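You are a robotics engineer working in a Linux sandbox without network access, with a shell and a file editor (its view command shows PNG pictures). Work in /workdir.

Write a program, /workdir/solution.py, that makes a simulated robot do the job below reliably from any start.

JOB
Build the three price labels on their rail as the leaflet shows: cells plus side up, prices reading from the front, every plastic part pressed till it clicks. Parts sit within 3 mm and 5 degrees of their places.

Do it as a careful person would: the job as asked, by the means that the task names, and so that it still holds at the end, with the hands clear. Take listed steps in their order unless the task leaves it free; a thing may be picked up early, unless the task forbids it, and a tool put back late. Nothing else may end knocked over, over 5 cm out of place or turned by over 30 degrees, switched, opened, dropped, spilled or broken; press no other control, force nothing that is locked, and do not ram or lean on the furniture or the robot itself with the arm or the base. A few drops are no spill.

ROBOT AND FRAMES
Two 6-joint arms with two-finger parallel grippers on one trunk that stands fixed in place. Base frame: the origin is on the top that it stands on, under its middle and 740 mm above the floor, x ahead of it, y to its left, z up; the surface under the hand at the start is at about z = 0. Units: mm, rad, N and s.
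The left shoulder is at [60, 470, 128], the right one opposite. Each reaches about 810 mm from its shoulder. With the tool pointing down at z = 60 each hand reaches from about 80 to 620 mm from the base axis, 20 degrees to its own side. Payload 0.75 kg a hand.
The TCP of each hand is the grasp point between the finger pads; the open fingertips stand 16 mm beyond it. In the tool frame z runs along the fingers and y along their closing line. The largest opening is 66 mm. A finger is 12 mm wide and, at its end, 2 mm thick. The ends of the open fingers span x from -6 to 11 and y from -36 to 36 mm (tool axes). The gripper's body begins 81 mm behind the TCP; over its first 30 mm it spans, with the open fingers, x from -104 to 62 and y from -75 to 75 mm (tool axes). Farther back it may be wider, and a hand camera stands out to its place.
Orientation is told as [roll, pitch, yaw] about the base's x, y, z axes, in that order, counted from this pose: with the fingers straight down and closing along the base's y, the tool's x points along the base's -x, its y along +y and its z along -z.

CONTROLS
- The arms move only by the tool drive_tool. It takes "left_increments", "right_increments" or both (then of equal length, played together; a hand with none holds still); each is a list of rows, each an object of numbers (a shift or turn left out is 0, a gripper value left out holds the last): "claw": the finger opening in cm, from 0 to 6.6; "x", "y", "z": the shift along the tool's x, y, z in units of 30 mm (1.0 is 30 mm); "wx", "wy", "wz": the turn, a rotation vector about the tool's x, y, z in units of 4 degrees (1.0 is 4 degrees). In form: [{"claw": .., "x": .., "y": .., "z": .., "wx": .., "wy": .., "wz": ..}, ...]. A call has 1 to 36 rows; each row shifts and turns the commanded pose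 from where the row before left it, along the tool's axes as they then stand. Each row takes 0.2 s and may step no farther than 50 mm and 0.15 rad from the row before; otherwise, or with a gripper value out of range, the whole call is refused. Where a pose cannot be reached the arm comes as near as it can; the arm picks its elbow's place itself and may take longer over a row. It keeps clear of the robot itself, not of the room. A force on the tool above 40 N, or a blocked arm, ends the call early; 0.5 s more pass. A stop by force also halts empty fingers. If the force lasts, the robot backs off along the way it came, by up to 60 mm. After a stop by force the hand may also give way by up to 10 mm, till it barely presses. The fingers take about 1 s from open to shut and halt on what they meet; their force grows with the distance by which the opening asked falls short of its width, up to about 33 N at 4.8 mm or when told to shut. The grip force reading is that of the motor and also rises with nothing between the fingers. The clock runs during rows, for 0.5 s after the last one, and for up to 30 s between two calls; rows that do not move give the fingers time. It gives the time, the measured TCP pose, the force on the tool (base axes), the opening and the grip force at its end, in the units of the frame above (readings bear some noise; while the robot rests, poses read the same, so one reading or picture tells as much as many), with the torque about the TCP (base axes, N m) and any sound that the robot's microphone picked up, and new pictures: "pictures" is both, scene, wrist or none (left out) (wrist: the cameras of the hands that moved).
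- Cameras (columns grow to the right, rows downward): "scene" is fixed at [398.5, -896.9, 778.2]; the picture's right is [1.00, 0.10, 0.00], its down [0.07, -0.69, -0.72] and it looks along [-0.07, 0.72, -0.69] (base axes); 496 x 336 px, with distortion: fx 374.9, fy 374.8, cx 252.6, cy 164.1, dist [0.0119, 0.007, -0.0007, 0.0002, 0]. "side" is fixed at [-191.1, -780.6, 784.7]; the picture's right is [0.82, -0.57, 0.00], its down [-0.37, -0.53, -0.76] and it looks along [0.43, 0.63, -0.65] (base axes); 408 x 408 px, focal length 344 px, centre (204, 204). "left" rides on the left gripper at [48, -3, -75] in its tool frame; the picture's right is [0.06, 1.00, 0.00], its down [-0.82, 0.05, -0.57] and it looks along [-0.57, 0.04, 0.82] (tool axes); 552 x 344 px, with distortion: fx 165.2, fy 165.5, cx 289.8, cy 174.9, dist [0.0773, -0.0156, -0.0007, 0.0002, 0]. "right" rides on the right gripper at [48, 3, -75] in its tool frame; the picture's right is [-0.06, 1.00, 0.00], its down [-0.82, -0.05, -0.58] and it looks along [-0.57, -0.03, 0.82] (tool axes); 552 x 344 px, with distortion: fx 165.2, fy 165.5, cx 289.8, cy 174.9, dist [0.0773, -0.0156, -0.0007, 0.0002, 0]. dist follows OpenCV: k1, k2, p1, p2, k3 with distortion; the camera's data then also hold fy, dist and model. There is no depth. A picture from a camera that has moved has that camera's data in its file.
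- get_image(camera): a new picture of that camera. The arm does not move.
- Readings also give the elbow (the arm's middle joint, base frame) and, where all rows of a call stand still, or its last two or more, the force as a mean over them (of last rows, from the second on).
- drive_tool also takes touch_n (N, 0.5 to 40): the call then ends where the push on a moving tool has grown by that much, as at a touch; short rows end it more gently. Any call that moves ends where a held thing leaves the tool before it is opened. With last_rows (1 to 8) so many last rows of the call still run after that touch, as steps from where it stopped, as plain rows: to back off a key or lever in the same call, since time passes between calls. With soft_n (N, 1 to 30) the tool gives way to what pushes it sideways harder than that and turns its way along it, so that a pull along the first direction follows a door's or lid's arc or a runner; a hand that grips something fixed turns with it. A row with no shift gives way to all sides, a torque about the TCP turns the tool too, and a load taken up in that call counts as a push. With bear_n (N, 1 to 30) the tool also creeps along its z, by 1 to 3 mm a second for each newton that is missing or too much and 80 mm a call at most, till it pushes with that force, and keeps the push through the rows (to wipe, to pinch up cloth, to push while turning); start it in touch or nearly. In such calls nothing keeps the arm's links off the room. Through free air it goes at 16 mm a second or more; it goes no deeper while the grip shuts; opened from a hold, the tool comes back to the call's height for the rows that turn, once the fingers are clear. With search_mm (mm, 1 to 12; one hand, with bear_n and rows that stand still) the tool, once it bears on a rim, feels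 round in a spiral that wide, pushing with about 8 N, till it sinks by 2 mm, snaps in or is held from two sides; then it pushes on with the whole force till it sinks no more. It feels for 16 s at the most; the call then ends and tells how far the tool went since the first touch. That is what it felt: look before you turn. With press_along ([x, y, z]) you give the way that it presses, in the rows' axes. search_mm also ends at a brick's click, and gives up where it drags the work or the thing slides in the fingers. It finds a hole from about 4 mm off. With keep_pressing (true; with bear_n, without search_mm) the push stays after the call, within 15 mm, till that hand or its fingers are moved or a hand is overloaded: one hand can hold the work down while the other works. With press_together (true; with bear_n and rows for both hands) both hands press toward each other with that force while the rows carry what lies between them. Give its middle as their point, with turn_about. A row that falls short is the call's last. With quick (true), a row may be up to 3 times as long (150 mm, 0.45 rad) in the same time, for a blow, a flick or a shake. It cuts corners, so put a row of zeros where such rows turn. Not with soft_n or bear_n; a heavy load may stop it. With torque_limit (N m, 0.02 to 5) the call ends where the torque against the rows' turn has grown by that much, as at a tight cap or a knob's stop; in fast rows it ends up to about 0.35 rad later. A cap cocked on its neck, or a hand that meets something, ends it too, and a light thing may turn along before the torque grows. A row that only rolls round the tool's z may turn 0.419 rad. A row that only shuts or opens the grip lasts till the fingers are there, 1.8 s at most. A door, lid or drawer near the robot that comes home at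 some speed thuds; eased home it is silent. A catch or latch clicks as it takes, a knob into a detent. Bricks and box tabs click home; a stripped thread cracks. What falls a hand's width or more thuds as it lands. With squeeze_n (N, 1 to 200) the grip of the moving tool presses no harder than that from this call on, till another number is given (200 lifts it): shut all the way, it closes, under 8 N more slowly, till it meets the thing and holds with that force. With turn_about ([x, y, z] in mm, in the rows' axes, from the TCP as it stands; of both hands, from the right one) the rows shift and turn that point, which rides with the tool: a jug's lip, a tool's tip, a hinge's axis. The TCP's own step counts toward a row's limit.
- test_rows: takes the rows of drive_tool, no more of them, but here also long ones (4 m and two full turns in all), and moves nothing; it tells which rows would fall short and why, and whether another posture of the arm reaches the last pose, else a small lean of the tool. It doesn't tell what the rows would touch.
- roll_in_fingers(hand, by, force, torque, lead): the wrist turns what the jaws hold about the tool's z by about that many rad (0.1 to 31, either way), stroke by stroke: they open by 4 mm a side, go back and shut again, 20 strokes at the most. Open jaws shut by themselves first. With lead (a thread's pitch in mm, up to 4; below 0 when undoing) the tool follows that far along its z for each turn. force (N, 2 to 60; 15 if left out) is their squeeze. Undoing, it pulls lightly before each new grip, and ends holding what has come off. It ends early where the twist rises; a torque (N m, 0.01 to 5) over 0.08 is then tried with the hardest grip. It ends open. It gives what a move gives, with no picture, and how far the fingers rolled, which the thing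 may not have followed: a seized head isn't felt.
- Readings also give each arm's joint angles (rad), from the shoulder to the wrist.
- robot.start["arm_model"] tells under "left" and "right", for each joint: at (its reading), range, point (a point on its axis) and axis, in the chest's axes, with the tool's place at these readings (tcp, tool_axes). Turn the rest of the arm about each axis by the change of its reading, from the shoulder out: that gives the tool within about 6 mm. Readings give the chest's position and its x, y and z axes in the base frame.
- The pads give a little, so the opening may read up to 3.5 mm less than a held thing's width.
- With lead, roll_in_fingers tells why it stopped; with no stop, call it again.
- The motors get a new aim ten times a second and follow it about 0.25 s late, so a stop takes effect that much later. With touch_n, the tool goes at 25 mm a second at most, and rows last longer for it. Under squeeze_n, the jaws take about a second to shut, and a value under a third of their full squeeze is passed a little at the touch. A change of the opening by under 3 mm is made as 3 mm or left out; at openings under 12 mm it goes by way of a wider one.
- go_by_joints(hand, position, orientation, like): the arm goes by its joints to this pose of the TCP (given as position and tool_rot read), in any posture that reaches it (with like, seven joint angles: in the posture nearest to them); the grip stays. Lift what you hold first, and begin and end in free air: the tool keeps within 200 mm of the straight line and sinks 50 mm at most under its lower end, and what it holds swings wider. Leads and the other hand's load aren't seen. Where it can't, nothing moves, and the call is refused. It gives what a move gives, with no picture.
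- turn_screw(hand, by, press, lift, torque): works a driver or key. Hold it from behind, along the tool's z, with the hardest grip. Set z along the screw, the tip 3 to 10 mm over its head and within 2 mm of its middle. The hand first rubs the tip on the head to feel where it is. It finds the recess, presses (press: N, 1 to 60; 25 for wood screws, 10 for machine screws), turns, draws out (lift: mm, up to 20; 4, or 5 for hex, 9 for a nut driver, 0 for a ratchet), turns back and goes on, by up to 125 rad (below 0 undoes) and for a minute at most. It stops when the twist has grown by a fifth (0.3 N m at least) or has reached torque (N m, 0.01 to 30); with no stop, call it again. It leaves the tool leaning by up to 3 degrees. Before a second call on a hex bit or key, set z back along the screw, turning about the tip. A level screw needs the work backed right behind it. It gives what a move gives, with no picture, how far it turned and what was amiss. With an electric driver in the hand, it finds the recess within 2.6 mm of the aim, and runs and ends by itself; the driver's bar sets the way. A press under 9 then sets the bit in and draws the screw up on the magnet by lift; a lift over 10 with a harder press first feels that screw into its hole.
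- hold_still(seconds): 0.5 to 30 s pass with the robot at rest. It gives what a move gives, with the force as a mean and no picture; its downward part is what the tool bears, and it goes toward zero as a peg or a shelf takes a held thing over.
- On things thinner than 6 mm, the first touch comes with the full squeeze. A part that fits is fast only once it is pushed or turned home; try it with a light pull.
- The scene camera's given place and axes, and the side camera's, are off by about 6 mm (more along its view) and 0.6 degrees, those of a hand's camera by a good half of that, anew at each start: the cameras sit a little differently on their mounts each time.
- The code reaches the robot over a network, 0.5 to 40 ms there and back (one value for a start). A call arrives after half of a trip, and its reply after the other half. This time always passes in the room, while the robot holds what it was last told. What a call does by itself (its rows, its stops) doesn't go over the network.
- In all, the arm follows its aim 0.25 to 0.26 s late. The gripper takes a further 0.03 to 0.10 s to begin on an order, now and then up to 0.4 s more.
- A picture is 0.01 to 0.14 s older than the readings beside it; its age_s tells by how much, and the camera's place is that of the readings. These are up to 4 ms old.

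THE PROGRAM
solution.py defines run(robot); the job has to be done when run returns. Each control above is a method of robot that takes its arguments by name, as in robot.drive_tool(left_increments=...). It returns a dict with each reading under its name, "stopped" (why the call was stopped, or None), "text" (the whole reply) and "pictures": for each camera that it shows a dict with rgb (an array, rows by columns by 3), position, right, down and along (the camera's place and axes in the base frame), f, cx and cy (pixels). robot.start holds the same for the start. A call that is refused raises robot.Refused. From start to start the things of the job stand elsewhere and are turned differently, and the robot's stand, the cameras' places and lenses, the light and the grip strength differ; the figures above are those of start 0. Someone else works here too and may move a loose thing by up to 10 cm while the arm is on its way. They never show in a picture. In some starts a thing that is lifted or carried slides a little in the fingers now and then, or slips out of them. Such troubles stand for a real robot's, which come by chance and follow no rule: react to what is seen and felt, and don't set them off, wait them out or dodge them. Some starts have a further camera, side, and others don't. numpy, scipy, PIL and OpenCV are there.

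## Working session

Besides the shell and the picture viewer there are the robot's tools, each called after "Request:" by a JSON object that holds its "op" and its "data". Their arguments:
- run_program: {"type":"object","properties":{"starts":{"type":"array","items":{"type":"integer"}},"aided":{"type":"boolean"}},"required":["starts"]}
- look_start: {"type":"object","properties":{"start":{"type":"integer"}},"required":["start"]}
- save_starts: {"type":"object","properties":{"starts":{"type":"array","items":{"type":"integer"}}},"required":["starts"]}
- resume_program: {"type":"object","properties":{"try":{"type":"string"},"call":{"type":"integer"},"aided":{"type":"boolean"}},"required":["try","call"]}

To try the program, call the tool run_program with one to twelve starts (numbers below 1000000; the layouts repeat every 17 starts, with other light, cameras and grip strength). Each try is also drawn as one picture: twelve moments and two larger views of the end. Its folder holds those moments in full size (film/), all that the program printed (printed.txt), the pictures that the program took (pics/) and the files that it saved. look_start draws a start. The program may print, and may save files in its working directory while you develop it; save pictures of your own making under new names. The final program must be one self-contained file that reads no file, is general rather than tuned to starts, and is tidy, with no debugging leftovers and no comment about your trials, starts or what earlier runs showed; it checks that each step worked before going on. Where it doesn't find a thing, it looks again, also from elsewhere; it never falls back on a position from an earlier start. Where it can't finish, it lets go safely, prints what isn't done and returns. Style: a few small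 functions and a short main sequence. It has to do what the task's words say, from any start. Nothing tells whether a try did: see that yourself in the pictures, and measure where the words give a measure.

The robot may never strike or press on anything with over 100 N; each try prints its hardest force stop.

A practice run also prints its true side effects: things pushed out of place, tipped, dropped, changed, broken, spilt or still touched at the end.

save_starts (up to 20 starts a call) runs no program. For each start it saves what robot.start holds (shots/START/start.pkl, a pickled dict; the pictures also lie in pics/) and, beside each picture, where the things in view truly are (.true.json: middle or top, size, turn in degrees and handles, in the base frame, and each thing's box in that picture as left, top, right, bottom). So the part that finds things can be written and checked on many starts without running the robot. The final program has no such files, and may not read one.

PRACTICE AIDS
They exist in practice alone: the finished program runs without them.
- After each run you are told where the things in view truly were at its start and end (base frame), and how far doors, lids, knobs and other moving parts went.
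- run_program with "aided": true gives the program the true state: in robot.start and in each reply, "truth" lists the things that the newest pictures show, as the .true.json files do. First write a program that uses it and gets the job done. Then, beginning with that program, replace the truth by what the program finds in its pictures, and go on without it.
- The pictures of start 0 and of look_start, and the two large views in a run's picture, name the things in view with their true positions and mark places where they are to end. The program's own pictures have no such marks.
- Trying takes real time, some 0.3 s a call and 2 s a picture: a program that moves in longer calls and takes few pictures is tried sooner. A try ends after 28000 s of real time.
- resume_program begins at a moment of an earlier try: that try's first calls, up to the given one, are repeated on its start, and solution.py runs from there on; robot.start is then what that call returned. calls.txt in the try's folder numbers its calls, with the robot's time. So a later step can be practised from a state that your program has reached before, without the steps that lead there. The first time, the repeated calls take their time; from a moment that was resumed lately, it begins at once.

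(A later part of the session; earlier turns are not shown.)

```bash
cd /workdir && cat solution.py && wc -l dev/src/*.py && cat dev/build.sh
```

```text
import sys; sys.path.insert(0,'/workdir/dev'); import dragtest
def run(robot): dragtest.go(robot)
  146 dev/src/a_geo.py
  239 dev/src/b_see.py
  299 dev/src/c_hand.py
  256 dev/src/d_bench.py
  290 dev/src/e_job.py
 1230 total
cd /workdir/dev; cat src/a_geo.py src/b_see.py src/c_hand.py src/d_bench.py src/e_job.py > core.py; grep -v '# dbg$' core.py > final.py; echo "from rec import trace, fmt, checkpoint, truth" >> core.py
```

```bash
cd /workdir && cat dev/src/d_bench.py
```

```text
# ---------------------------------------------------------------- the table

# Where the left hand looks from (base frame: position, rotation vector); the right one mirrors it.
SURVEY = np.array([(330, 450, 250, 0, -0.25, 0), (300, 450, 250, 0, 0.1, 0), (220, 450, 250, 0, 0.35, 0),
                   (150, 260, 200, 0, 0.1, 0), (190, 170, 250, -0.2, 0.25, 0), (260, 120, 250, -0.3, 0, 0),
                   (360, 140, 250, -0.2, -0.3, 0)])
ROOM, VOXEL = (np.arange(-480, 481, 12), np.arange(-900, 901, 12), np.arange(0, 270, 22)), np.array([12, 12, 22])
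# Points of the hand that must keep clear of things, and those that must keep clear of the robot.
BODY = np.vstack([lattice((-108, -25, 58), (-75, 0, 75), [-97]), lattice([0], (-55, 55), [-45]),
                  lattice((-45, 45), (-33, 33), [5])])
CORE = np.array([(0, -25, -77), (0, 25, -77), (-25, 0, -200)])
FOOTPRINT = lattice(range(-40, 41, 16), range(-50, 51, 20), [0])
LEANS = np.arange(-3, 4) * 0.15
RESTS = (0, 16)  # a cell lies on the table or on its holder
ASTRAY = 160  # how far from its last place a part is looked for
WORLD = np.eye(4)


def grasp(kind, turn, lean):
    """The tool in a part's frame: closing across it, turned about the upright, leaning along it."""
    return flat(0, 0, kind.grip + 5 * abs(np.sin(lean)), np.pi / 2 + turn) @ DOWN @ pose(r=(0, lean, 0))


def sample(grid, points):
    """A grid over the room, read at these points."""
    return ndimage.map_coordinates(grid, np.moveaxis((points - lattice(*[r[:1] for r in ROOM])) / VOXEL, -1, 0),
                                   order=1, mode='nearest')


class Bench:
    """What is known of the table: where parts lie, what is built, and where there is free room."""

    def __init__(self, robot):
        self.hands = [Hand(robot, side) for side in ('left', 'right')]
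        self.leads, self.built, self.surveys = {kind.name: [] for kind in KINDS}, [(WORLD, RAIL)], 0
        self.free = np.zeros([len(r) for r in ROOM], bool)
        self.seen, self.clutter = self.free.copy(), self.free * 0.0
        self.active, self.close_view, self.sought, self.tried = None, None, None, []

    # ---- looking

    def align(self, view, cover=()):
        """Corrects the arm's model by the rail and what is built on it, if the picture shows them well."""
        hand, work, fits = view.hand, assembly(self.built), []
        if hand.sightings:
            fits.append(view.best_fit(work, WORLD, (2, 2, 2, 0.008, 0.008, 0.008), 3, solids=cover))
        if not (fits and fits[0].share > 0.75):
            fits += [view.best_fit(work, T, (8, 8, 12, 0.05, 0.05, 0.02), 10, (12, 8, 5, 3, 2, 2), cover)
                     for T in view.rails()]
        rail = max(fits, key=lambda fit: fit.count, default=None)
        view.railfit = rail; view.work = work  # dbg
        if rail and rail.count > 120 and rail.share > 0.62:
            hand.calibrate(view, rail)
            view.aligned = True  # dbg

    def look(self, hand, cover=()):
        view = hand.look()
        self.align(view, cover)
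        return view

    def map_room(self, views):
        """Room is free where the table was seen through it; clutter is what stands up from the rest."""
        for view in views:
            self.free |= view.shows(view.masks['table'], WORLD, lattice(*ROOM)).reshape(self.free.shape)
            self.seen |= view.shows(view.clear, WORLD, lattice(*ROOM)).reshape(self.free.shape)
        solid = self.seen & ~self.free
        solid[np.ix_(abs(ROOM[0] + 5) < 60, abs(ROOM[1]) < 210)] = False
        for i in range(1, solid.shape[2]):
            solid[..., i] = ndimage.binary_dilation(solid[..., i - 1]) & ~self.free[..., i]
        solid[..., :2] = solid[..., 2:3]
        self.clutter = ndimage.gaussian_filter(solid * 1.0, (1.2, 1.2, 0.5))

    def loose(self, view, kind, heights, tilt=0.005, near=None):
        """The parts in a picture that are not yet built in; near a given place, a leaning one comes first."""
        fits = view.search(kind) if near is not None and kind.colour in SLOTS else []
        fits = [fit for fit in fits if apart(fit.pose, near) < ASTRAY] or view.find(kind, heights, tilt)
        return [fit for fit in fits if min(norm(hand.arm(fit.pose @ DOWN)) for hand in self.hands) < REACH + 150
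                and not any(solid is kind.shape and apart(T, fit.pose) < 15 for T, solid in self.built)]

    def note(self, kind, gone, found=()):
        """Puts the parts just found in place of what was known about their places and a former one."""
        self.leads[kind.name] = [*found, *(T for T in self.leads[kind.name]
                                           if all(apart(T, U) > 22 for U in (gone, *found)))]

    def gather(self, views, wanted):
        """Notes the parts that were seen well, or several times."""
        for kind in KINDS:
            heights, near = RESTS if kind is COIN_CELL else [0], self.sought if kind is wanted else None
            fits = [fit for view in views for fit in self.loose(view, kind, heights, near=near)]
            self.leads[kind.name] = leads = []
            for fit in sorted(fits, key=lambda fit: -fit.count * fit.share ** 3):
                support = sum(other.share - 0.5 for other in fits if apart(fit.pose, other.pose) < 20)
                if support > 0.27 and all(apart(fit.pose, T) > 25 for T in leads):
                    leads.append(fit.pose)

    def scan(self, hand):
        """Pictures of one side of the table, each time from other places."""
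        views, rng = [], np.random.default_rng(self.surveys)
        for place in SURVEY:
            if self.surveys:
                place = place + rng.uniform(-1, 1, 6) * (40, 60, 20, 0.1, 0.1, 0.9) - (0, 0, 40, 0, 0, 0)
            place = place * (1, hand.sign, 1, hand.sign, 1, 1)
            with suppress(Trouble):
                self.travel(hand, hand.base() @ pose(place[:3], place[3:]) @ DOWN, 240)
                views.append(hand.look())
        if views and not hand.sightings and hand.calibrate_mount(views):
            for view in views:
                view.interpret()
                self.align(view)
                hand.fix = WORLD
            for y, yaw in ((80, 0), (120, -1.5)) if hand.sightings else ():
                self.travel(hand, hand.in_reach(flat(-20, hand.sign * y, 100, hand.sign * yaw) @ DOWN), 100)
                views.append(self.look(hand))
        return views

    def survey(self, wanted):
        """Looks the whole table over with both hands."""
        views = [view for hand in self.hands for view in self.scan(hand)]
        self.surveys += 1
        if not all(hand.sightings for hand in self.hands):
            raise Trouble('the rail was not found')
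        for view in views:
            view.hand.fix = WORLD
            view.interpret()
        self.map_room(views)
        self.gather(views, wanted)
        print('SURVEY', {k: [np.round(T[:3, 3]).tolist() for T in v] for k, v in self.leads.items() if v})  # dbg
        checkpoint(self.hands[0].robot, self, 'survey%d' % self.surveys)  # dbg

    # ---- planning

    def danger(self, T):
        """How deep the hand is in clutter or in the table at these poses."""
        body = apply(T, BODY)
        return sample(self.clutter, body).sum(-1) + 100 * (body[..., :9, 2].min(-1) < 8)

    def crowding(self, kind, part, T):
        """How much of the room that the fingertips need round a low part is taken, as last seen from close by."""
        if self.close_view is None or part[2, 3] > 9:
            return 0
        pads = lattice((-6, 0, 6), np.outer((-1, 1), kind.size[0] / 2 + np.array([4, 7, 10])).ravel(), [0])
        return self.close_view.share('things', T, pads)

    def strain(self, hand, T):
        """The cost of tool poses: the arm stretched, the wrist rolled far, the hand near the robot or a thing."""
        arm, core = hand.arm(T), apply(inv(hand.base()) @ T, CORE)[..., :2]
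        reach = norm(arm + (0, 0, 15), axis=-1)
        square = (arm[..., 0] * T[..., 1, 1] - arm[..., 1] * T[..., 0, 1]) / norm(arm[..., :2], axis=-1)
        room = np.minimum(norm(core - hand.shoulder[:2], axis=-1) - 161, norm(core, axis=-1) - 90).min(-1)
        return (np.interp(reach, (150, 230, 530, 560, REACH, REACH + 1), (3, 0, 0, 1.5, 7, 100))
                + np.interp(square, (-0.97, -0.9, 1), (100, 0.6, 0))
                + np.interp(room, (-16, -15, 10, 25), (100, 25, 1.5, 0)) + self.danger(T))

    def way(self, hand, goal, least=0):
        """The joint angles along the safest, lowest route that the arm can follow."""
        if self.active is not hand:
            self.park(self.active)
        routes = [(height / 25 + abs(bulge) / 50, *hand.route(goal, max(least, height), bulge))
                  for height in (60, 120, 200) for bulge in (0, -60, -130, 60)]
        for _, poses, q in sorted(routes, key=lambda route: route[0] + self.danger(route[1]).sum())[:6]:
            path, miss = hand.solve(poses, q)
            if miss.max() < 2 and hand.can_follow(path):
                return path

    def spots(self):
        """Free places on the table where a part can be set down."""
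        x, y, yaw = lattice(range(-260, 200, 20), range(-300, 301, 25), np.arange(12) * np.pi / 6).T
        places = pose(np.c_[x, y, 0 * x], np.outer(yaw, (0, 0, 1)))
        taken = [apart(places, T) < 90 for leads in self.leads.values() for T in leads]
        return places[(sample(self.free * 1.0, apply(places, FOOTPRINT)).min(-1) > 0.9) & ~np.any(taken, 0)]

    def can_work(self, hand, goal):
        path = self.way(hand, goal)
        return path is not None and hand.has_room(path)

    def pick_cost(self, kind, T, hand, hold, k):
        """The cost of taking a part with its k-th skew. A cell can be taken any way round, unless it is on a back."""
        shift, twist = abs(gap(WORLD, kind.skews[k])[[1, 5]])
        tool = T @ kind.skews[k] @ hold
        return (self.strain(hand, tool) + 15 * self.crowding(kind, T, tool)
                + shift / 9 + twist * (0.6 if kind is COIN_CELL and T[2, 3] < 22 else 16))

    def plan(self, kind, T, seat):
        """The hand, skew and hold for a part, and its seat or a spot on the way there; None if no grip reaches it."""
        turns = np.arange(4) * np.pi / 2 if kind is END_CAP else (0, np.pi)
        grips = [(hand, turn, lean, grasp(kind, turn, lean)) for hand, turn, lean in product(self.hands, turns, LEANS)]
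        seats = [seat @ flat(yaw=turn) for turn in kind.turns]
        places, ends = np.array([*seats, *self.spots()]), np.s_[:len(seats)]
        put = np.array([self.strain(hand, places @ hold) + 16 * lean ** 2 + 2 * abs(lean)
                        for hand, _, lean, hold in grips])
        pick = np.array([[self.pick_cost(kind, T, hand, hold, k) + 2 * self.tried.count((i, k))
                          for k in range(len(kind.skews))] for i, (hand, *_, hold) in enumerate(grips)])
        crosswise = np.array([abs(np.sin(turn)) > 0.5 for _, turn, *_ in grips])
        put[crosswise, ends] = 100
        onward = (put + put[:, ends].min(1, keepdims=True)).min(0) + 5 + apart(places, T) / 400
        onward[apart(places, T) < 40], onward[ends] = 100, 0
        total = pick[:, :, None] + (put + onward)[:, None]
        if kind is not COIN_CELL:
            total[:, 1:, ends] = 100
        for _ in range(40):
            i, k, j = np.unravel_index(total.argmin(), total.shape)
            hand, *_, hold = grips[i]
            if total[i, k, j] >= 100:
                break
            if not self.can_work(hand, T @ kind.skews[k] @ hold):
                total[i, k] = 100
            elif not self.can_work(hand, places[j] @ hold):
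                total[i, :, apart(places, places[j]) < 30] = 100
            else:
                print('  plan', kind.name, hand.side, np.round(grips[i][1:3], 2), gap(WORLD, kind.skews[k])[[1, 5]], 'seat' if j < len(seats) else places[j][:2, 3], round(total[i, k, j], 1))  # dbg
                self.tried.append((i, k))
                return hand, kind.skews[k], hold, places[j]

    def plan_drag(self, kind, T):
        """The hand and its pose on a part's top, and a shift over free table after which the part can be taken."""
        shifts = pose(lattice(range(-80, 81, 20), range(-80, 81, 20), [0]))
        footprints = apply(shifts @ T, FOOTPRINT)
        its_own = (abs(apply(inv(T), footprints)[..., :2]) < (45, 65)).all(-1)
        shifts = shifts[(its_own | (sample(self.free * 1.0, footprints) > 0.9)).all(-1) & (apart(shifts, WORLD) > 30)]
        holds = np.array([grasp(kind, turn, lean) for turn, lean in product(np.arange(12) * np.pi / 6, LEANS)])
        grips = np.array([grasp(kind, turn, lean) for turn, lean in product((0, np.pi), LEANS)])
        touches = np.array([flat(x, 0, kind.size[2] - kind.grip) @ hold for x in (0, -15, 15) for hold in holds])
        variety = np.random.default_rng(self.surveys).random(len(touches))
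        total = np.array([self.strain(hand, T @ touches) + self.strain(hand, shifts[:, None] @ T @ touches)
                          + self.strain(hand, shifts[:, None] @ T @ grips).min(1, keepdims=True) for hand in self.hands])
        total += apart(shifts, WORLD)[:, None] / 50 + abs(touches[:, 0, 3]) / 10 + variety
        for i, j, k in zip(*np.unravel_index(np.argsort(total, None)[:200:10], total.shape)):
            hand, touch = self.hands[i], T @ touches[k]
            if total[i, j, k] < 100 and self.can_work(hand, touch) and self.can_work(hand, shifts[j] @ touch):
                print('  drag', kind.name, hand.side, k // 84, k % 84 // 7, k % 7, shifts[j][:2, 3], round(total[i, j, k], 1))  # dbg
                return hand, touches[k], shifts[j]
        raise Trouble('it is out of reach')

    # ---- moving

    def travel(self, hand, goal, least=0):
        hand.fix = WORLD
        hand.reset_aim()
        path = self.way(hand, goal, least)
        if path is None:
            raise Trouble('there is no clear way')
        self.active = hand
        hand.follow(path)

    def park(self, hand):
        """Moves a hand up and out of the way."""
        for _ in range(3 if hand else 0):
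            try:
                self.travel(hand, hand.base() @ flat(250, hand.sign * 470, 250) @ DOWN, 240)
                break
            except Trouble:
                with suppress(Trouble):
                    hand.rise(60)
        self.active = None
```

```bash
cd /workdir && cat dev/src/e_job.py
```

```text
# ---------------------------------------------------------------- the job

def nearest_turn(kind, T, like):
    """Of the poses that a part shows alike, the one most like the given one."""
    if kind is COIN_CELL:
        return flat(*T[:3, 3])
    return min((T @ flat(yaw=turn) for turn in kind.turns), key=lambda U: abs(gap(like, U)[5]))


def sight(bench, hand, kind, lead):
    """Sees a part where it was last seen, or else notes where such parts lie now. Glare may hide its colour."""
    view = bench.close_view = bench.look(hand)
    guess = level(lead)
    guess[2, 3] = min(RESTS + (lead[2, 3],), key=lambda z: max(abs(z - lead[2, 3]), 4))
    fit = view.track(kind.shape, [guess @ flat(y=shift) for shift in (0, -9, 9)], (3, 3, 0.6, 0.01, 0.01, 0.04))
    if fit.share > 0.72 and view.looks_like(kind, fit.pose) or fit.share > 0.95 and kind.colour in SLOTS:
        found = [fit.pose]
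    else:
        print('  untracked', fmt(lead, fit.pose), round(fit.share, 2), view.looks_like(kind, fit.pose))  # dbg
        found = [fit.pose for fit in bench.loose(view, kind, (*RESTS, 27), 0.1, lead)
                 if apart(fit.pose, lead) < ASTRAY]
    found = [nearest_turn(kind, T, lead) for T in found]
    bench.note(kind, lead, found)
    trace('sight', view, kind, found, lead, fit)  # dbg
    for T in found:
        if apart(T, lead) < 20 and norm(gap(lead, T)[3:]) < 0.2:
            return T
    raise Trouble('it is not as it was last seen')


def check_hold(bench, hand):
    """Sees how the part sits in the fingers now; it may have slid down. A cell has no room for that."""
    kind = hand.load
    view = bench.look(hand, [(hand.here() @ inv(hand.hold), kind.shape)])
    held = hand.here() @ inv(hand.hold)
    doubt = abs(np.array([(3, 0.4, 2 if kind.size[1] > 50 else 0.3), (0.01, 0.06, 0.01)]) @ hand.hold[:3, :3].T)
    drops = [0] if kind is COIN_CELL else (0, -2, 2, 4, 6, 8, 10)
    fit = view.track(kind.shape, [above(held, -drop) for drop in drops], doubt.ravel())
    trace('hold', view, hand.load, [fit.pose], held, fit)  # dbg
    if hand.has_shut() or fit.share < 0.5:
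        raise Trouble('it is not held well')
    hand.hold = inv(fit.pose) @ hand.here()


def grab(hand, kind, T, hold):
    """Feels its way down round a part, neither too high nor too deep, grips it and lifts it."""
    hand.grip(kind.size[0] + 16)
    for _ in range(3):
        hand.settle(above(T @ hold, 6))
        left = hand.lower(T @ hold, 0.4, 0)
        if left > -1.2:
            break
    if left > 2.5 + 6 * norm(T[:2, 2]):
        hand.relax()
        raise Trouble('the fingers do not get down beside it')
    print('  down', _, fmt(T @ hold, hand.here()), hand.reply[hand.side + '_force'])  # dbg
    hand.grip(0)
    hand.clicked = False
    hand.load, hand.hold = kind, inv(T) @ hand.here() @ flat(y=gap(hand.here(), T @ hold)[1])
    hand.rise(40)


def let_go(hand):
    hand.relax()
    hand.grip(66)
    hand.load = None
    hand.rise(45)


def seek(bench, kind, seat):
    """The place of the next part of a kind: one that was left at its seat, or else the leftmost."""
    if not bench.leads[kind.name]:
        bench.survey(kind)
    if not bench.leads[kind.name]:
        raise Trouble('it was not found')
    bench.sought = max(bench.leads[kind.name], key=lambda T: (apart(T, seat) < 50, T[1, 3]))
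    bench.note(kind, bench.sought)
    return bench.sought


def drag(bench, kind, T):
    """Draws a part into the open, with the shut fingertips on its top. Returns where it should lie now."""
    hand, touch, shift = bench.plan_drag(kind, T)
    bench.travel(hand, hand.in_reach(above(T @ touch, 50)))
    T = sight(bench, hand, kind, T)
    hand.grip(0)
    hand.settle(above(T @ touch, 8))
    hand.lower(T @ touch, -3, 0)
    print('  touched', fmt(T @ touch, hand.here()), hand.reply[hand.side + '_force'])  # dbg
    hand.draw(shift)
    print('  drawn', fmt(shift @ T @ touch, hand.here()), hand.reply[hand.side + '_force'])  # dbg
    hand.relax()
    hand.rise(40)
    hand.grip(66)
    bench.note(kind, T)
    bench.close_view = None
    return shift @ T


def take(bench, kind, seat, stuck):
    """Picks up a part, first drawing it into the open if need be. Returns the hand and the part's next place."""
    T = seek(bench, kind, seat)
    plan = bench.plan(kind, T, seat)
    if kind.colour in SLOTS and (stuck or not plan):
        T = drag(bench, kind, T)
        plan = bench.plan(kind, T, seat)
    if not plan:
        raise Trouble('it is out of reach')
    hand, skew, hold, goal = plan
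    hold = skew @ hold
    crowding = bench.crowding(kind, T, T @ hold)
    bench.travel(hand, hand.in_reach(above(T @ hold, 60)))
    T = sight(bench, hand, kind, T)
    if bench.crowding(kind, T, T @ hold) > crowding + 0.2:
        raise Trouble('there is no room for the fingers')
    hand.straight(hand.in_reach(above(T @ hold, 24)))
    T = sight(bench, hand, kind, T)
    grab(hand, kind, T, hold)
    if kind is COIN_CELL:
        hand.hold = inv(skew) @ hand.hold
    bench.note(kind, T)
    check_hold(bench, hand)
    return hand, goal


def set_down(bench, hand, spot):
    """Puts the held part down gently."""
    bench.travel(hand, hand.in_reach(above(spot @ hand.hold, 30)))
    hand.straight(above(spot @ hand.hold, 14))
    hand.lower(spot @ hand.hold, -12, 0)
    bench.note(hand.load, spot, [nearest_turn(hand.load, spot, spot)])
    let_go(hand)


def line_up(bench, hand, place):
    """Brings the held part right over a place."""
    check_hold(bench, hand)
    hand.settle(above(place @ hand.hold, 12))
    check_hold(bench, hand)
    hand.settle(above(place @ hand.hold, 11), 0.6)


def lay_in(bench, hand, seat):
    """Puts a cell's low edge in its well, slides it to the wall and presses the high edge down."""
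    entry = seat @ pose((0, -1.5 * hand.sign, 2), (-0.17 * hand.sign, 0, 0))
    line_up(bench, hand, entry)
    left = hand.lower(entry @ hand.hold, 1, 0)
    print('  lowered', round(left, 1), fmt(seat, hand.here() @ inv(hand.hold)), hand.reply[hand.side + '_force'])  # dbg
    if left > 2.4:
        return False
    for push in (7, 8, 9):
        hand.relax()
        hand.slide(flat(y=push * hand.sign) @ entry @ hand.hold)
        hand.press(12)
        print('  pressed', fmt(seat, hand.here() @ inv(hand.hold)), hand.reply[hand.side + '_force'])  # dbg
        across, along, height = gap(seat, hand.here() @ inv(hand.hold))[:3] * (1, hand.sign, 1)
        if along > 0.4:
            break
    return abs(across) < 2.5 and -0.8 < along < 3.3 and height < 3.8


def tamp(bench, hand, seat):
    """Presses a cell flat with the shut fingertips. One that lies on the well's wall is first drawn off it."""
    turned, pressed = frame(hand.hold[:3, :3].T), False
    hand.grip(0)
    for _ in range(9):
        view = bench.look(hand, [(seat, CELL)])
        fit = view.track(CELL, [seat], (2.5, 2.5, 0.8, 0.1, 0.1, 0.01))
        trace('tamp', view, COIN_CELL, [fit.pose], seat, fit); truth(hand, COIN_CELL, seat)  # dbg
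        off = gap(seat, fit.pose)[:2]
        if pressed and norm(off) < 0.9 or fit.share < 0.6:
            break
        top = seat @ flat(*off, COIN_CELL.size[2]) @ turned @ flat(np.clip(50 * turned[2, 0], -5, 5))
        with suppress(Trouble):
            hand.settle(above(top, 6 + min(norm(off), 3)))
            hand.lower(top, -3, 0)
            print('  touched', fmt(top, hand.here()), hand.reply[hand.side + '_force'])  # dbg
            if norm(off) > 0.9:
                hand.slide(flat(*-off * (1 + 4 / norm(off))) @ top)
                print('  drawn', fmt(top, hand.here()), hand.reply[hand.side + '_force'])  # dbg
            hand.press(12)
            print('  tamped', fmt(top, hand.here()), hand.reply[hand.side + '_force'])  # dbg
            pressed = norm(off) <= 0.9
        hand.relax()
        hand.rise(40)
    hand.grip(66)


def snap_on(bench, hand, seat):
    """Feels a plastic part onto its seat and presses it till it clicks."""
    line_up(bench, hand, seat)
    left = hand.lower(seat @ hand.hold, 2.8, 2)
    print('  lowered', round(left, 1), fmt(seat, hand.here() @ inv(hand.hold)), hand.reply[hand.side + '_force'])  # dbg
    home = left < 4.5 and hand.press(42) or hand.clicked
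    print('  pressed', home, fmt(seat, hand.here() @ inv(hand.hold)), hand.reply[hand.side + '_force'])  # dbg
    return home


def insert(bench, hand, seat):
    """Puts the held part in its seat, trying a little to each side if it catches, and lets go."""
    bench.travel(hand, hand.in_reach(above(seat @ hand.hold, 28)))
    for shift in 0, 0, 1.2, -1.2:
        home = False
        with suppress(Trouble):
            home = (lay_in if hand.load is COIN_CELL else snap_on)(bench, hand, flat(y=shift) @ seat)
        hand.relax()
        if home or hand.clicked or hand.has_shut():
            return let_go(hand)
        hand.rise(25)
    raise Trouble('it does not go in')


def check_seat(bench, hand, kind, seat):
    """Sees that the part sits in its place; a plastic part must have clicked."""
    for _ in range(2 * (hand.clicked or kind is COIN_CELL)):
        view = bench.look(hand, [(seat, kind.shape)])
        fit = view.best_fit(kind.shape, seat, (1.5, 1.5, 0.7, 0.02, 0.02, 0.02), 3, (5, 3, 2, 2))
        trace('seat', view, kind, [fit.pose], seat, fit); truth(hand, kind, seat)  # dbg
        off = abs(gap(seat, fit.pose))
        if fit.share > 0.5 and off[:3].max() < 2.3 and off[3:].max() < 0.07 and view.looks_like(kind, fit.pose):
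            return
        hand.rise(15)
    bench.note(kind, seat, [seat])
    raise Trouble('it does not sit right')


def recover(bench):
    """Puts down what the hand still holds, or else notes where it was lost, and opens the hand."""
    hand = bench.active
    if hand and hand.load and not hand.has_shut() and not hand.clicked:
        spots = bench.spots()
        best = spots[np.argsort(bench.strain(hand, spots @ hand.hold) + apart(spots, hand.here()) / 100)[:60:6]]
        with suppress(Trouble, StopIteration):
            set_down(bench, hand, next(spot for spot in best if bench.can_work(hand, spot @ hand.hold)))
    with suppress(Trouble):
        if hand and hand.load:
            below = level(hand.here() @ inv(hand.hold))
            bench.leads[hand.load.name].append(above(below, -below[2, 3]))
            if not hand.has_shut():
                hand.lower(above(hand.here(), -60), 0, 0)
            let_go(hand)
        elif hand and hand.opening < 60:
            hand.rise(30)
            hand.grip(66)


def install(bench, kind, seat):
    """Brings a part to its seat, by way of the table if need be. Returns whether that worked."""
    bench.sought, bench.tried = None, []
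    for attempt in range(15):
        try:
            hand, goal = take(bench, kind, seat, stuck=attempt % 5 == 4)
            if apart(goal, seat) > 1:
                set_down(bench, hand, goal)
                continue
            insert(bench, hand, goal)
            if kind is COIN_CELL:
                tamp(bench, hand, goal)
            check_seat(bench, hand, kind, goal)
            bench.built.append((seat, kind.shape))
            return True
        except Trouble as why:
            print(f'{kind.name}: {why}')
            recover(bench)
    return False


def steps():
    """The parts and their seats, in the leaflet's order."""
    backs = {colour: flat(0, y, BAR_TOP - BACK_CHANNEL) for colour, y in SLOTS.items()}
    return ([(BACKS[colour], T) for colour, T in backs.items()]
            + [(COIN_CELL, T @ flat(0, y, BACK_SEAT)) for T in backs.values() for y in (WELL_Y, -WELL_Y)]
            + [(DISPLAYS[colour], above(T, BACK_SEAT)) for colour, T in backs.items()]
            + [(END_CAP, flat(0, y, BAR_TOP)) for y in (POST_Y, -POST_Y)])


def run(robot):
    bench, todo = Bench(robot), steps()
    bench, todo = getattr(robot, 'bench', None) or bench, todo[getattr(robot, 'step', 0):]  # dbg
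    for hand in bench.hands:
        if bench.surveys: break  # dbg
        bench.park(hand)
    while todo and install(bench, *todo[0]):
        todo.pop(0)
        checkpoint(robot, bench, 's%d' % (14 - len(todo)))  # dbg
    bench.park(bench.active)
    for kind, seat in todo:
        print(f'Not done: {kind.name} at {seat[1, 3]:.0f} mm along the rail')
```

```bash
cd /workdir && cat dev/src/c_hand.py
```

```text
# ---------------------------------------------------------------- the arms

TIPS = flat(4, 0, 16)
DOWN = frame([(-1, 0, 0), (0, 1, 0), (0, 0, -1)])
WRIST, REACH, ELBOW_BENT = np.array([[-4, 0, -216]]), 588, 0.35
# What weight and friction take from each joint's aim (rad): a fixed part, and a part per mm of reach.
SAG = np.array([(0, 3.2, -9.4, 0, 0, 0), (0, -0.0477, 0, 0, 0, 0)]) / 1e3
PLAY = np.array([(5.2, 2.5, 8, 1.5, 1.7, 4), (0, 0.021, 0, 0, 0, 0)]) / 1e3
LEARNING = np.array([0.1, 0.25, 0.2, 0.1, 0.15, 0.1])  # the share of a joint's miss that its next aim makes up for
STIFFNESS = np.array([43, 265, 227, 50, 40, 10]) * 1e3  # N mm / rad
BEARING = 0.013  # the shoulder's aim leads by this much at most while it feels its way down
LEVER = np.array([1, 1, 1, 200, 200, 200])  # weighs turns against shifts
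SIDEWAYS = [0, 1, 5]


class Trouble(Exception):
    """A step did not work."""


class Hand:
    """An arm with its gripper and camera. Its model is corrected from every view of the rail."""

    def __init__(self, robot, side):
        self.robot, self.side, self.sign = robot, side, 1 if side == 'left' else -1
        model, chest = robot.start['arm_model'][side], robot.start['chest position']
        self.zero, self.limits, point, axis = (np.delete(model[k], 2, 0) for k in ('at', 'range', 'point', 'axis'))
        self.twists, self.limits[2, 0] = np.zeros((6, 4, 4)), ELBOW_BENT
        for twist, p, a in zip(self.twists, point + chest, axis / norm(axis, axis=1)[:, None]):
            twist[:3] = np.c_[np.cross(np.eye(3), a), np.cross(p, a)]
        self.shoulder, self.home = point[1] + chest, frame(model['tool_axes'], np.add(model['tcp'], chest))
        self.errors, self.sightings, self.fix = np.zeros(13), [], np.eye(4)
        self.clicked, self.load, self.hold = False, None, None
        self.note(robot.start)
        self.aim, self.bias = self.q, np.zeros(6)
        pic = robot.start['pictures'][side]
        self.mount = inv(self.tool(self.q)) @ frame([pic['right'], pic['down'], pic['along']], pic['position'])
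        self.rays, self.table = pixel_rays(pic), np.median(pic['rgb'][:100], (0, 1)) + 8

    def tcp(self, q):
        """The pose that the robot reads at these joint angles, in its base frame."""
        a = (q - self.zero)[..., None, None]
        turns = np.eye(4) + np.sin(a) * self.twists + (1 - np.cos(a)) * (self.twists @ self.twists)
        T = self.home
        for i in range(5, -1, -1):
            T = turns[..., i, :, :] @ T
        return T

    def base(self, errors=None):
        """The robot's base in the rail's frame."""
        x, y, yaw = (self.errors if errors is None else errors)[:3]
        return flat(x, y, 0, yaw)

    def tool(self, q, errors=None):
        """Where the fingertips truly are. The errors: the base's place, joint offsets, flex, camera turn."""
        e = self.errors if errors is None else errors
        load = np.sin(q[..., 1:2] + q[..., 2:3] * (0, 0, 1, 0, 0, 0)) * np.r_[0, e[8:10], 0, 0, 0]
        T = self.base(e) @ self.tcp(q + np.r_[0, e[3:8]] + load) @ TIPS @ pose(r=e[10:])
        return self.fix @ T if errors is None else T

    def jacobian(self, q, model):
        """A model's pose, and how each joint moves it in its own axes."""
        T = model(q[..., None, :] + np.eye(7, 6, -1) * 1e-5)
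        return T[..., 0, :, :], np.swapaxes(gap(T[..., :1, :, :], T[..., 1:, :, :]), -1, -2) / 1e-5

    def solve(self, goal, q=None):
        """The joint angles for a pose, or a stack of them, and how far they miss it."""
        fresh = q is None
        if fresh:
            way = (inv(self.base()) @ goal)[..., :3, 3] - self.shoulder
            q = np.zeros(way.shape[:-1] + (6,)) + (0, 0.2, 1.4, 0, 1.5, 0)
            q[..., 0] = -self.sign * np.arctan2(way[..., 1], way[..., 0])
            q[..., 5] = gap(self.tool(q), goal)[..., 5] * np.sign(self.jacobian(self.q, self.tcp)[1][5, 5])
        for _ in range(25):
            T, J = self.jacobian(q, self.tool)
            miss, J = gap(T, goal) * LEVER, J * LEVER[:, None]
            if abs(miss).max() < 0.02:
                break
            Jt = np.swapaxes(J, -1, -2)
            step = np.linalg.solve(Jt @ J + 30 * np.eye(6), Jt @ miss[..., None])[..., 0]
            q = q + step / np.maximum(1, abs(step).max(-1, keepdims=True) / 0.4)
            q[..., :5] = np.clip(q[..., :5], *self.limits[:5].T)
        if fresh:
            q[..., 5] = (q[..., 5] + np.pi) % (2 * np.pi) - np.pi
        return q, norm(miss, axis=-1)

    def note(self, reply):
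        """Takes in a reply; the joint readings are coarse and are refined by the position reading."""
        self.reply, self.opening = reply, reply[self.side + '_grip_width']
        self.clicked |= any(sound in reply.get('heard', '') for sound in ('snap', 'click'))
        q = np.delete(reply[self.side + '_joint angles'], 2)
        T, J = self.jacobian(q, self.tcp)
        self.q = q + np.linalg.pinv(J[:3]) @ gap(T, pose(reply[self.side + '_position']))[:3]

    def calibrate_mount(self, views):
        """Places the camera against the fingertips, which all its pictures show."""
        view = View(self, dict(views[0].pic, rgb=np.percentile([v.rgb for v in views], 75, axis=0)))
        view.place, view.clear = self.mount, np.ones_like(view.clear)
        tips = shape([], [line(*finger(self.opening, side)[i:i + 2], 1.5) for side in (-1, 1) for i in (0, 2, 3)])
        found = view.best_fit(tips, np.eye(4), (4, 4, 4, 1e-4, 1e-4, 1e-4), 8, (14, 10, 6, 3, 2))
        self.mount = inv(found.pose) @ self.mount
        return found.share > 0.7

    def calibrate(self, view, rail):
        """Learns from a fit of the rail, and makes the model true for this very place."""
        if not self.sightings:
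            self.errors[:3] = gap(rail.pose, self.base())[[0, 1, 5]]
        true = inv(rail.pose) @ view.place @ inv(self.mount)
        nudge = np.eye(6) * 1e-5
        carry = gap(true, pose(nudge[:, :3], nudge[:, 3:]) @ true).T / 1e-5
        spread = carry @ inv(rail.info + np.eye(6) * 1e-3) @ carry.T + np.diag(0.4 / LEVER) ** 2
        self.sightings.append((view.q, true, inv(np.linalg.cholesky(spread))))
        q, tools, weights = map(np.array, zip(*self.sightings))
        usual = np.r_[1e3, 1e3, 10, 0.01, 0.01, 0.04, 0.04, 0.04, 0.008, 0.008, 0.005, 0.005, 0.005]
        self.errors = least_squares(
            lambda e: np.r_[(weights @ gap(tools, self.tool(q, e))[..., None]).ravel(), e / usual],
            self.errors, method='lm', x_scale='jac').x
        self.fix = true @ inv(self.tool(view.q, self.errors))
        view.place = true @ self.mount

    def here(self):
        return self.tool(self.q)

    def force(self):
        return norm(self.reply[self.side + '_force'])

    def has_shut(self):
        """Whether the fingers are too close for any part to be between them."""
        return self.opening < 15

    def look(self):
        return View(self, self.drive([self.aim], pictures='wrist')['pictures'][self.side])

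    def lead(self, q, way=0):
        """The aim that keeps the joints at these angles, or moves them on, each its way.
        It is off by what weight and friction take, and these grow as the arm reaches out."""
        reach = norm(self.tcp(q)[..., :2, 3] - self.shoulder[:2], axis=-1, keepdims=True)
        return q + self.bias + SAG[0] + way * PLAY[0] + reach * (SAG[1] + way * PLAY[1])

    def reset_aim(self):
        """Sets the robot's aim outright, since rows only tell steps from it."""
        self.aim = self.lead(self.q)
        T = self.tcp(self.aim) @ DOWN
        angles = Rotation.from_matrix(T[:3, :3]).as_euler('xyz')
        with suppress(self.robot.Refused):
            self.note(self.robot.go_by_joints(hand=self.side, position=T[:3, 3].tolist(), orientation=angles.tolist(),
                                              like=self.reply[self.side + '_joint angles']))

    def rows(self, aims):
        T = self.tcp(np.array([self.aim, *aims]))
        steps = gap(T[:-1], T[1:]) / np.repeat([30, np.radians(4)], 3)
        return [dict(zip(('x', 'y', 'z', 'wx', 'wy', 'wz'), step.tolist())) for step in steps]

    def can_follow(self, path):
        try:
            reply = self.robot.test_rows(**{self.side + '_increments': self.rows(self.lead(path))})
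        except self.robot.Refused:
            return False
        return 'short' not in reply['text']

    def has_room(self, path):
        """Whether the arm can go down at the end of a path with some room to spare on all sides."""
        around = self.in_reach(pose(lattice((-5, 5), (-5, 5), (55, 30, 3))) @ self.tool(path[-1]))
        return self.can_follow(np.vstack([path[1::2], self.solve(around, np.tile(path[-1], (12, 1)))[0]]))

    def drive(self, aims, claw=None, **options):
        """Plays joint aims as rows, and returns the reply."""
        for i in range(0, len(aims), 36):
            rows = [row if claw is None else dict(row, claw=claw) for row in self.rows(aims[i:i + 36])]
            try:
                self.note(self.robot.drive_tool(**{self.side + '_increments': rows}, **options))
                why = self.reply['stopped'] or 'out of reach' in self.reply['text'] and 'the arm fell short'
            except self.robot.Refused as refusal:
                why = refusal
            if why:
                self.reset_aim()
                raise Trouble(why)
            self.aim = aims[i:i + 36][-1]
        return self.reply

    def grip(self, opening):
        self.drive([self.aim] * 7, min(opening, 66) / 10)

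    def follow(self, path, stride=30):
        """Goes along joint angles, and learns from where it comes to rest."""
        path = np.array([self.q, *path])
        T = self.tcp(path)
        steps = gap(T[:-1], T[1:])
        cost = np.r_[0, np.cumsum(np.maximum(norm(steps[:, :3], axis=1) / stride, norm(steps[:, 3:], axis=1) / 0.1))]
        marks = np.linspace(0, cost[-1], 2 + int(cost[-1]))
        aims, way, last = [], np.zeros(6), self.q
        for q in np.array([np.interp(marks[1:], cost, angles) for angles in path.T]).T:
            moves = abs(q - last) > 8e-4
            way[moves] = np.sign(q - last)[moves]
            aims += [] if aims else [self.lead(last, way)]
            last = np.where(moves, q, last)
            aims.append(self.lead(last, way))
        self.drive(aims + [aims[-1], self.lead(last)])
        self.bias = np.clip(self.bias + LEARNING * (last - self.q) * (way != 0), -0.015, 0.015)

    def straight(self, goal, start=None):
        start = self.here() if start is None else start
        step = gap(start, goal) * np.linspace(0, 1, 9)[1:, None]
        self.follow(self.solve(start @ pose(step[:, :3], step[:, 3:]), np.tile(self.q, (8, 1)))[0], 10)

    def rise(self, height):
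        self.straight(self.in_reach(above(self.here(), height)))

    def error(self, goal):
        """What is left to go and how each joint moves the tool, both in the rail's axes."""
        T, J = self.jacobian(self.q, self.tool)
        to_world = np.kron(np.eye(2), T[:3, :3])
        return to_world @ gap(T, goal), to_world @ J

    def settle(self, goal, within=0.8):
        """Hovers at a pose close by, or a little higher where the stretched arm is less sure of its height.
        The last bit is left to the wrist, whose joints stick least."""
        slack = np.interp(self.q[2], (0.6, 1.4), (4.5, 1.3))
        goal = above(goal, slack - 1)
        for _ in range(12):
            miss, J = self.error(goal)
            if norm(miss[:2]) > 2.5 or abs(miss[2]) > slack or norm(miss[3:5]) > 0.02:
                self.straight(goal)
            elif norm(miss[:2]) > within or abs(miss[5]) > 0.008:
                turn = np.r_[0, 0, 0, np.linalg.solve(J[SIDEWAYS, 3:], miss[SIDEWAYS])]
                q = self.q + turn
                self.drive([self.lead(q, np.r_[0, 0, 0, 0, 0, 2]), self.lead(q, np.clip(turn / 0.003, -1, 1))])
            else:
                return
            if self.force() > 17:
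                break
        if norm(self.error(goal)[0][:3] / (3, 3, slack + 3)) > 1:
            raise Trouble('something is in the way')

    def lower(self, goal, within, patience):
        """Feels its way down: the shoulder bears lightly while the wrist steers. Returns the height left."""
        stalls = 0
        for _ in range(40):
            miss, J = self.error(goal)
            if -miss[2] < within or stalls > patience:
                break
            step = (1.5 if norm(miss[:2]) < 1 else 0.5) / max(-J[2, 1], 250)
            moving = self.lead(self.q, 1)[1]
            aim = self.aim + np.r_[0, 0, 0, np.linalg.solve(J[SIDEWAYS, 3:], (miss - J[:, 1] * step)[SIDEWAYS]) / 2]
            aim[1] = np.clip(aim[1] + step, moving - 0.003, moving + BEARING)
            stalls = stalls + 1 if aim[1] == moving + BEARING else 0
            self.drive([aim] * 2)
        return -self.error(goal)[0][2]

    def slide(self, goal):
        """Pushes sideways toward a pose, softly, by the wrist, and eases the shoulder so that the work can slip."""
        miss, J = self.error(goal)
        aim = self.aim + np.r_[0, 0, 0, np.linalg.solve(J[SIDEWAYS, 3:], miss[SIDEWAYS])]
        eased, bearing = (np.r_[aim[0], self.lead(self.q, way)[1], aim[2:]] for way in (-0.5, 1))
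        self.drive([*np.linspace(self.aim, aim, 4)[1:], *np.linspace(aim, eased, 7)[1:], eased, bearing])

    def draw(self, shift):
        """Moves sideways while it bears on what it touches, with some 10 N."""
        give = np.sum(self.error(self.here())[1][2] ** 2 / STIFFNESS)
        start = above(self.here(), -2.5 - 6 * give)
        self.straight(shift @ start, start)

    def press(self, most):
        """Presses straight down, ever harder, till there is a click or this force."""
        start, give = self.aim, -self.error(self.here())[1][2] / STIFFNESS
        for force in range(3, most + 1, 3):
            if self.clicked or self.force() > 34:
                break
            self.drive([start + give * force] * 3)
        return self.clicked

    def relax(self):
        """Takes the aim back to where the arm is, so that it presses on nothing."""
        self.drive(np.linspace(self.aim, self.lead(self.q), 5)[1:])

    def in_reach(self, T):
        """The poses drawn toward the shoulder as far as the arm's length demands."""
        arm = self.arm(T)
        most = np.sqrt(REACH ** 2 - arm[..., 2:] ** 2)
        return pose(arm * (1, 1, 0) * np.minimum(0, most / norm(arm[..., :2], axis=-1, keepdims=True) - 1)) @ T

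    def arm(self, T):
        """The way from the shoulder to the wrist."""
        return apply(T, WRIST)[..., 0, :] - apply(self.base(), self.shoulder[None])[0]

    def route(self, goal, height=0, bulge=0):
        """Poses that go up to a height, across in a bow and down to the goal, and joint angles close to them."""
        t = np.r_[np.zeros(3), np.linspace(0, 1, 24), np.ones(3)][:, None]
        q = self.q + t * (self.solve(goal)[0] - self.q)
        T = self.tool(q)
        spin = np.diff(np.unwrap(np.arctan2(T[:, 1, 1], T[:, 0, 1]))).sum()
        lean = gap(T[0], flat(yaw=-spin) @ goal)[3:]
        T[:, :3, :3] = (pose(r=t * (0, 0, spin)) @ T[0] @ pose(r=t * lean))[:, :3, :3]
        low = T[[0, -1], 2, 3]
        T[:, 2, 3] = np.interp(np.arange(30), (0, 3, 26, 29), (low[0], *np.maximum(low, height), low[1]))
        out = self.arm(T)[:, :2]
        T[:, :2, 3] += bulge * np.sin(np.pi * t) * out / norm(out, axis=1, keepdims=True)
        return np.array([*self.in_reach(T[:-1]), goal]), np.clip(q, *self.limits.T)
```

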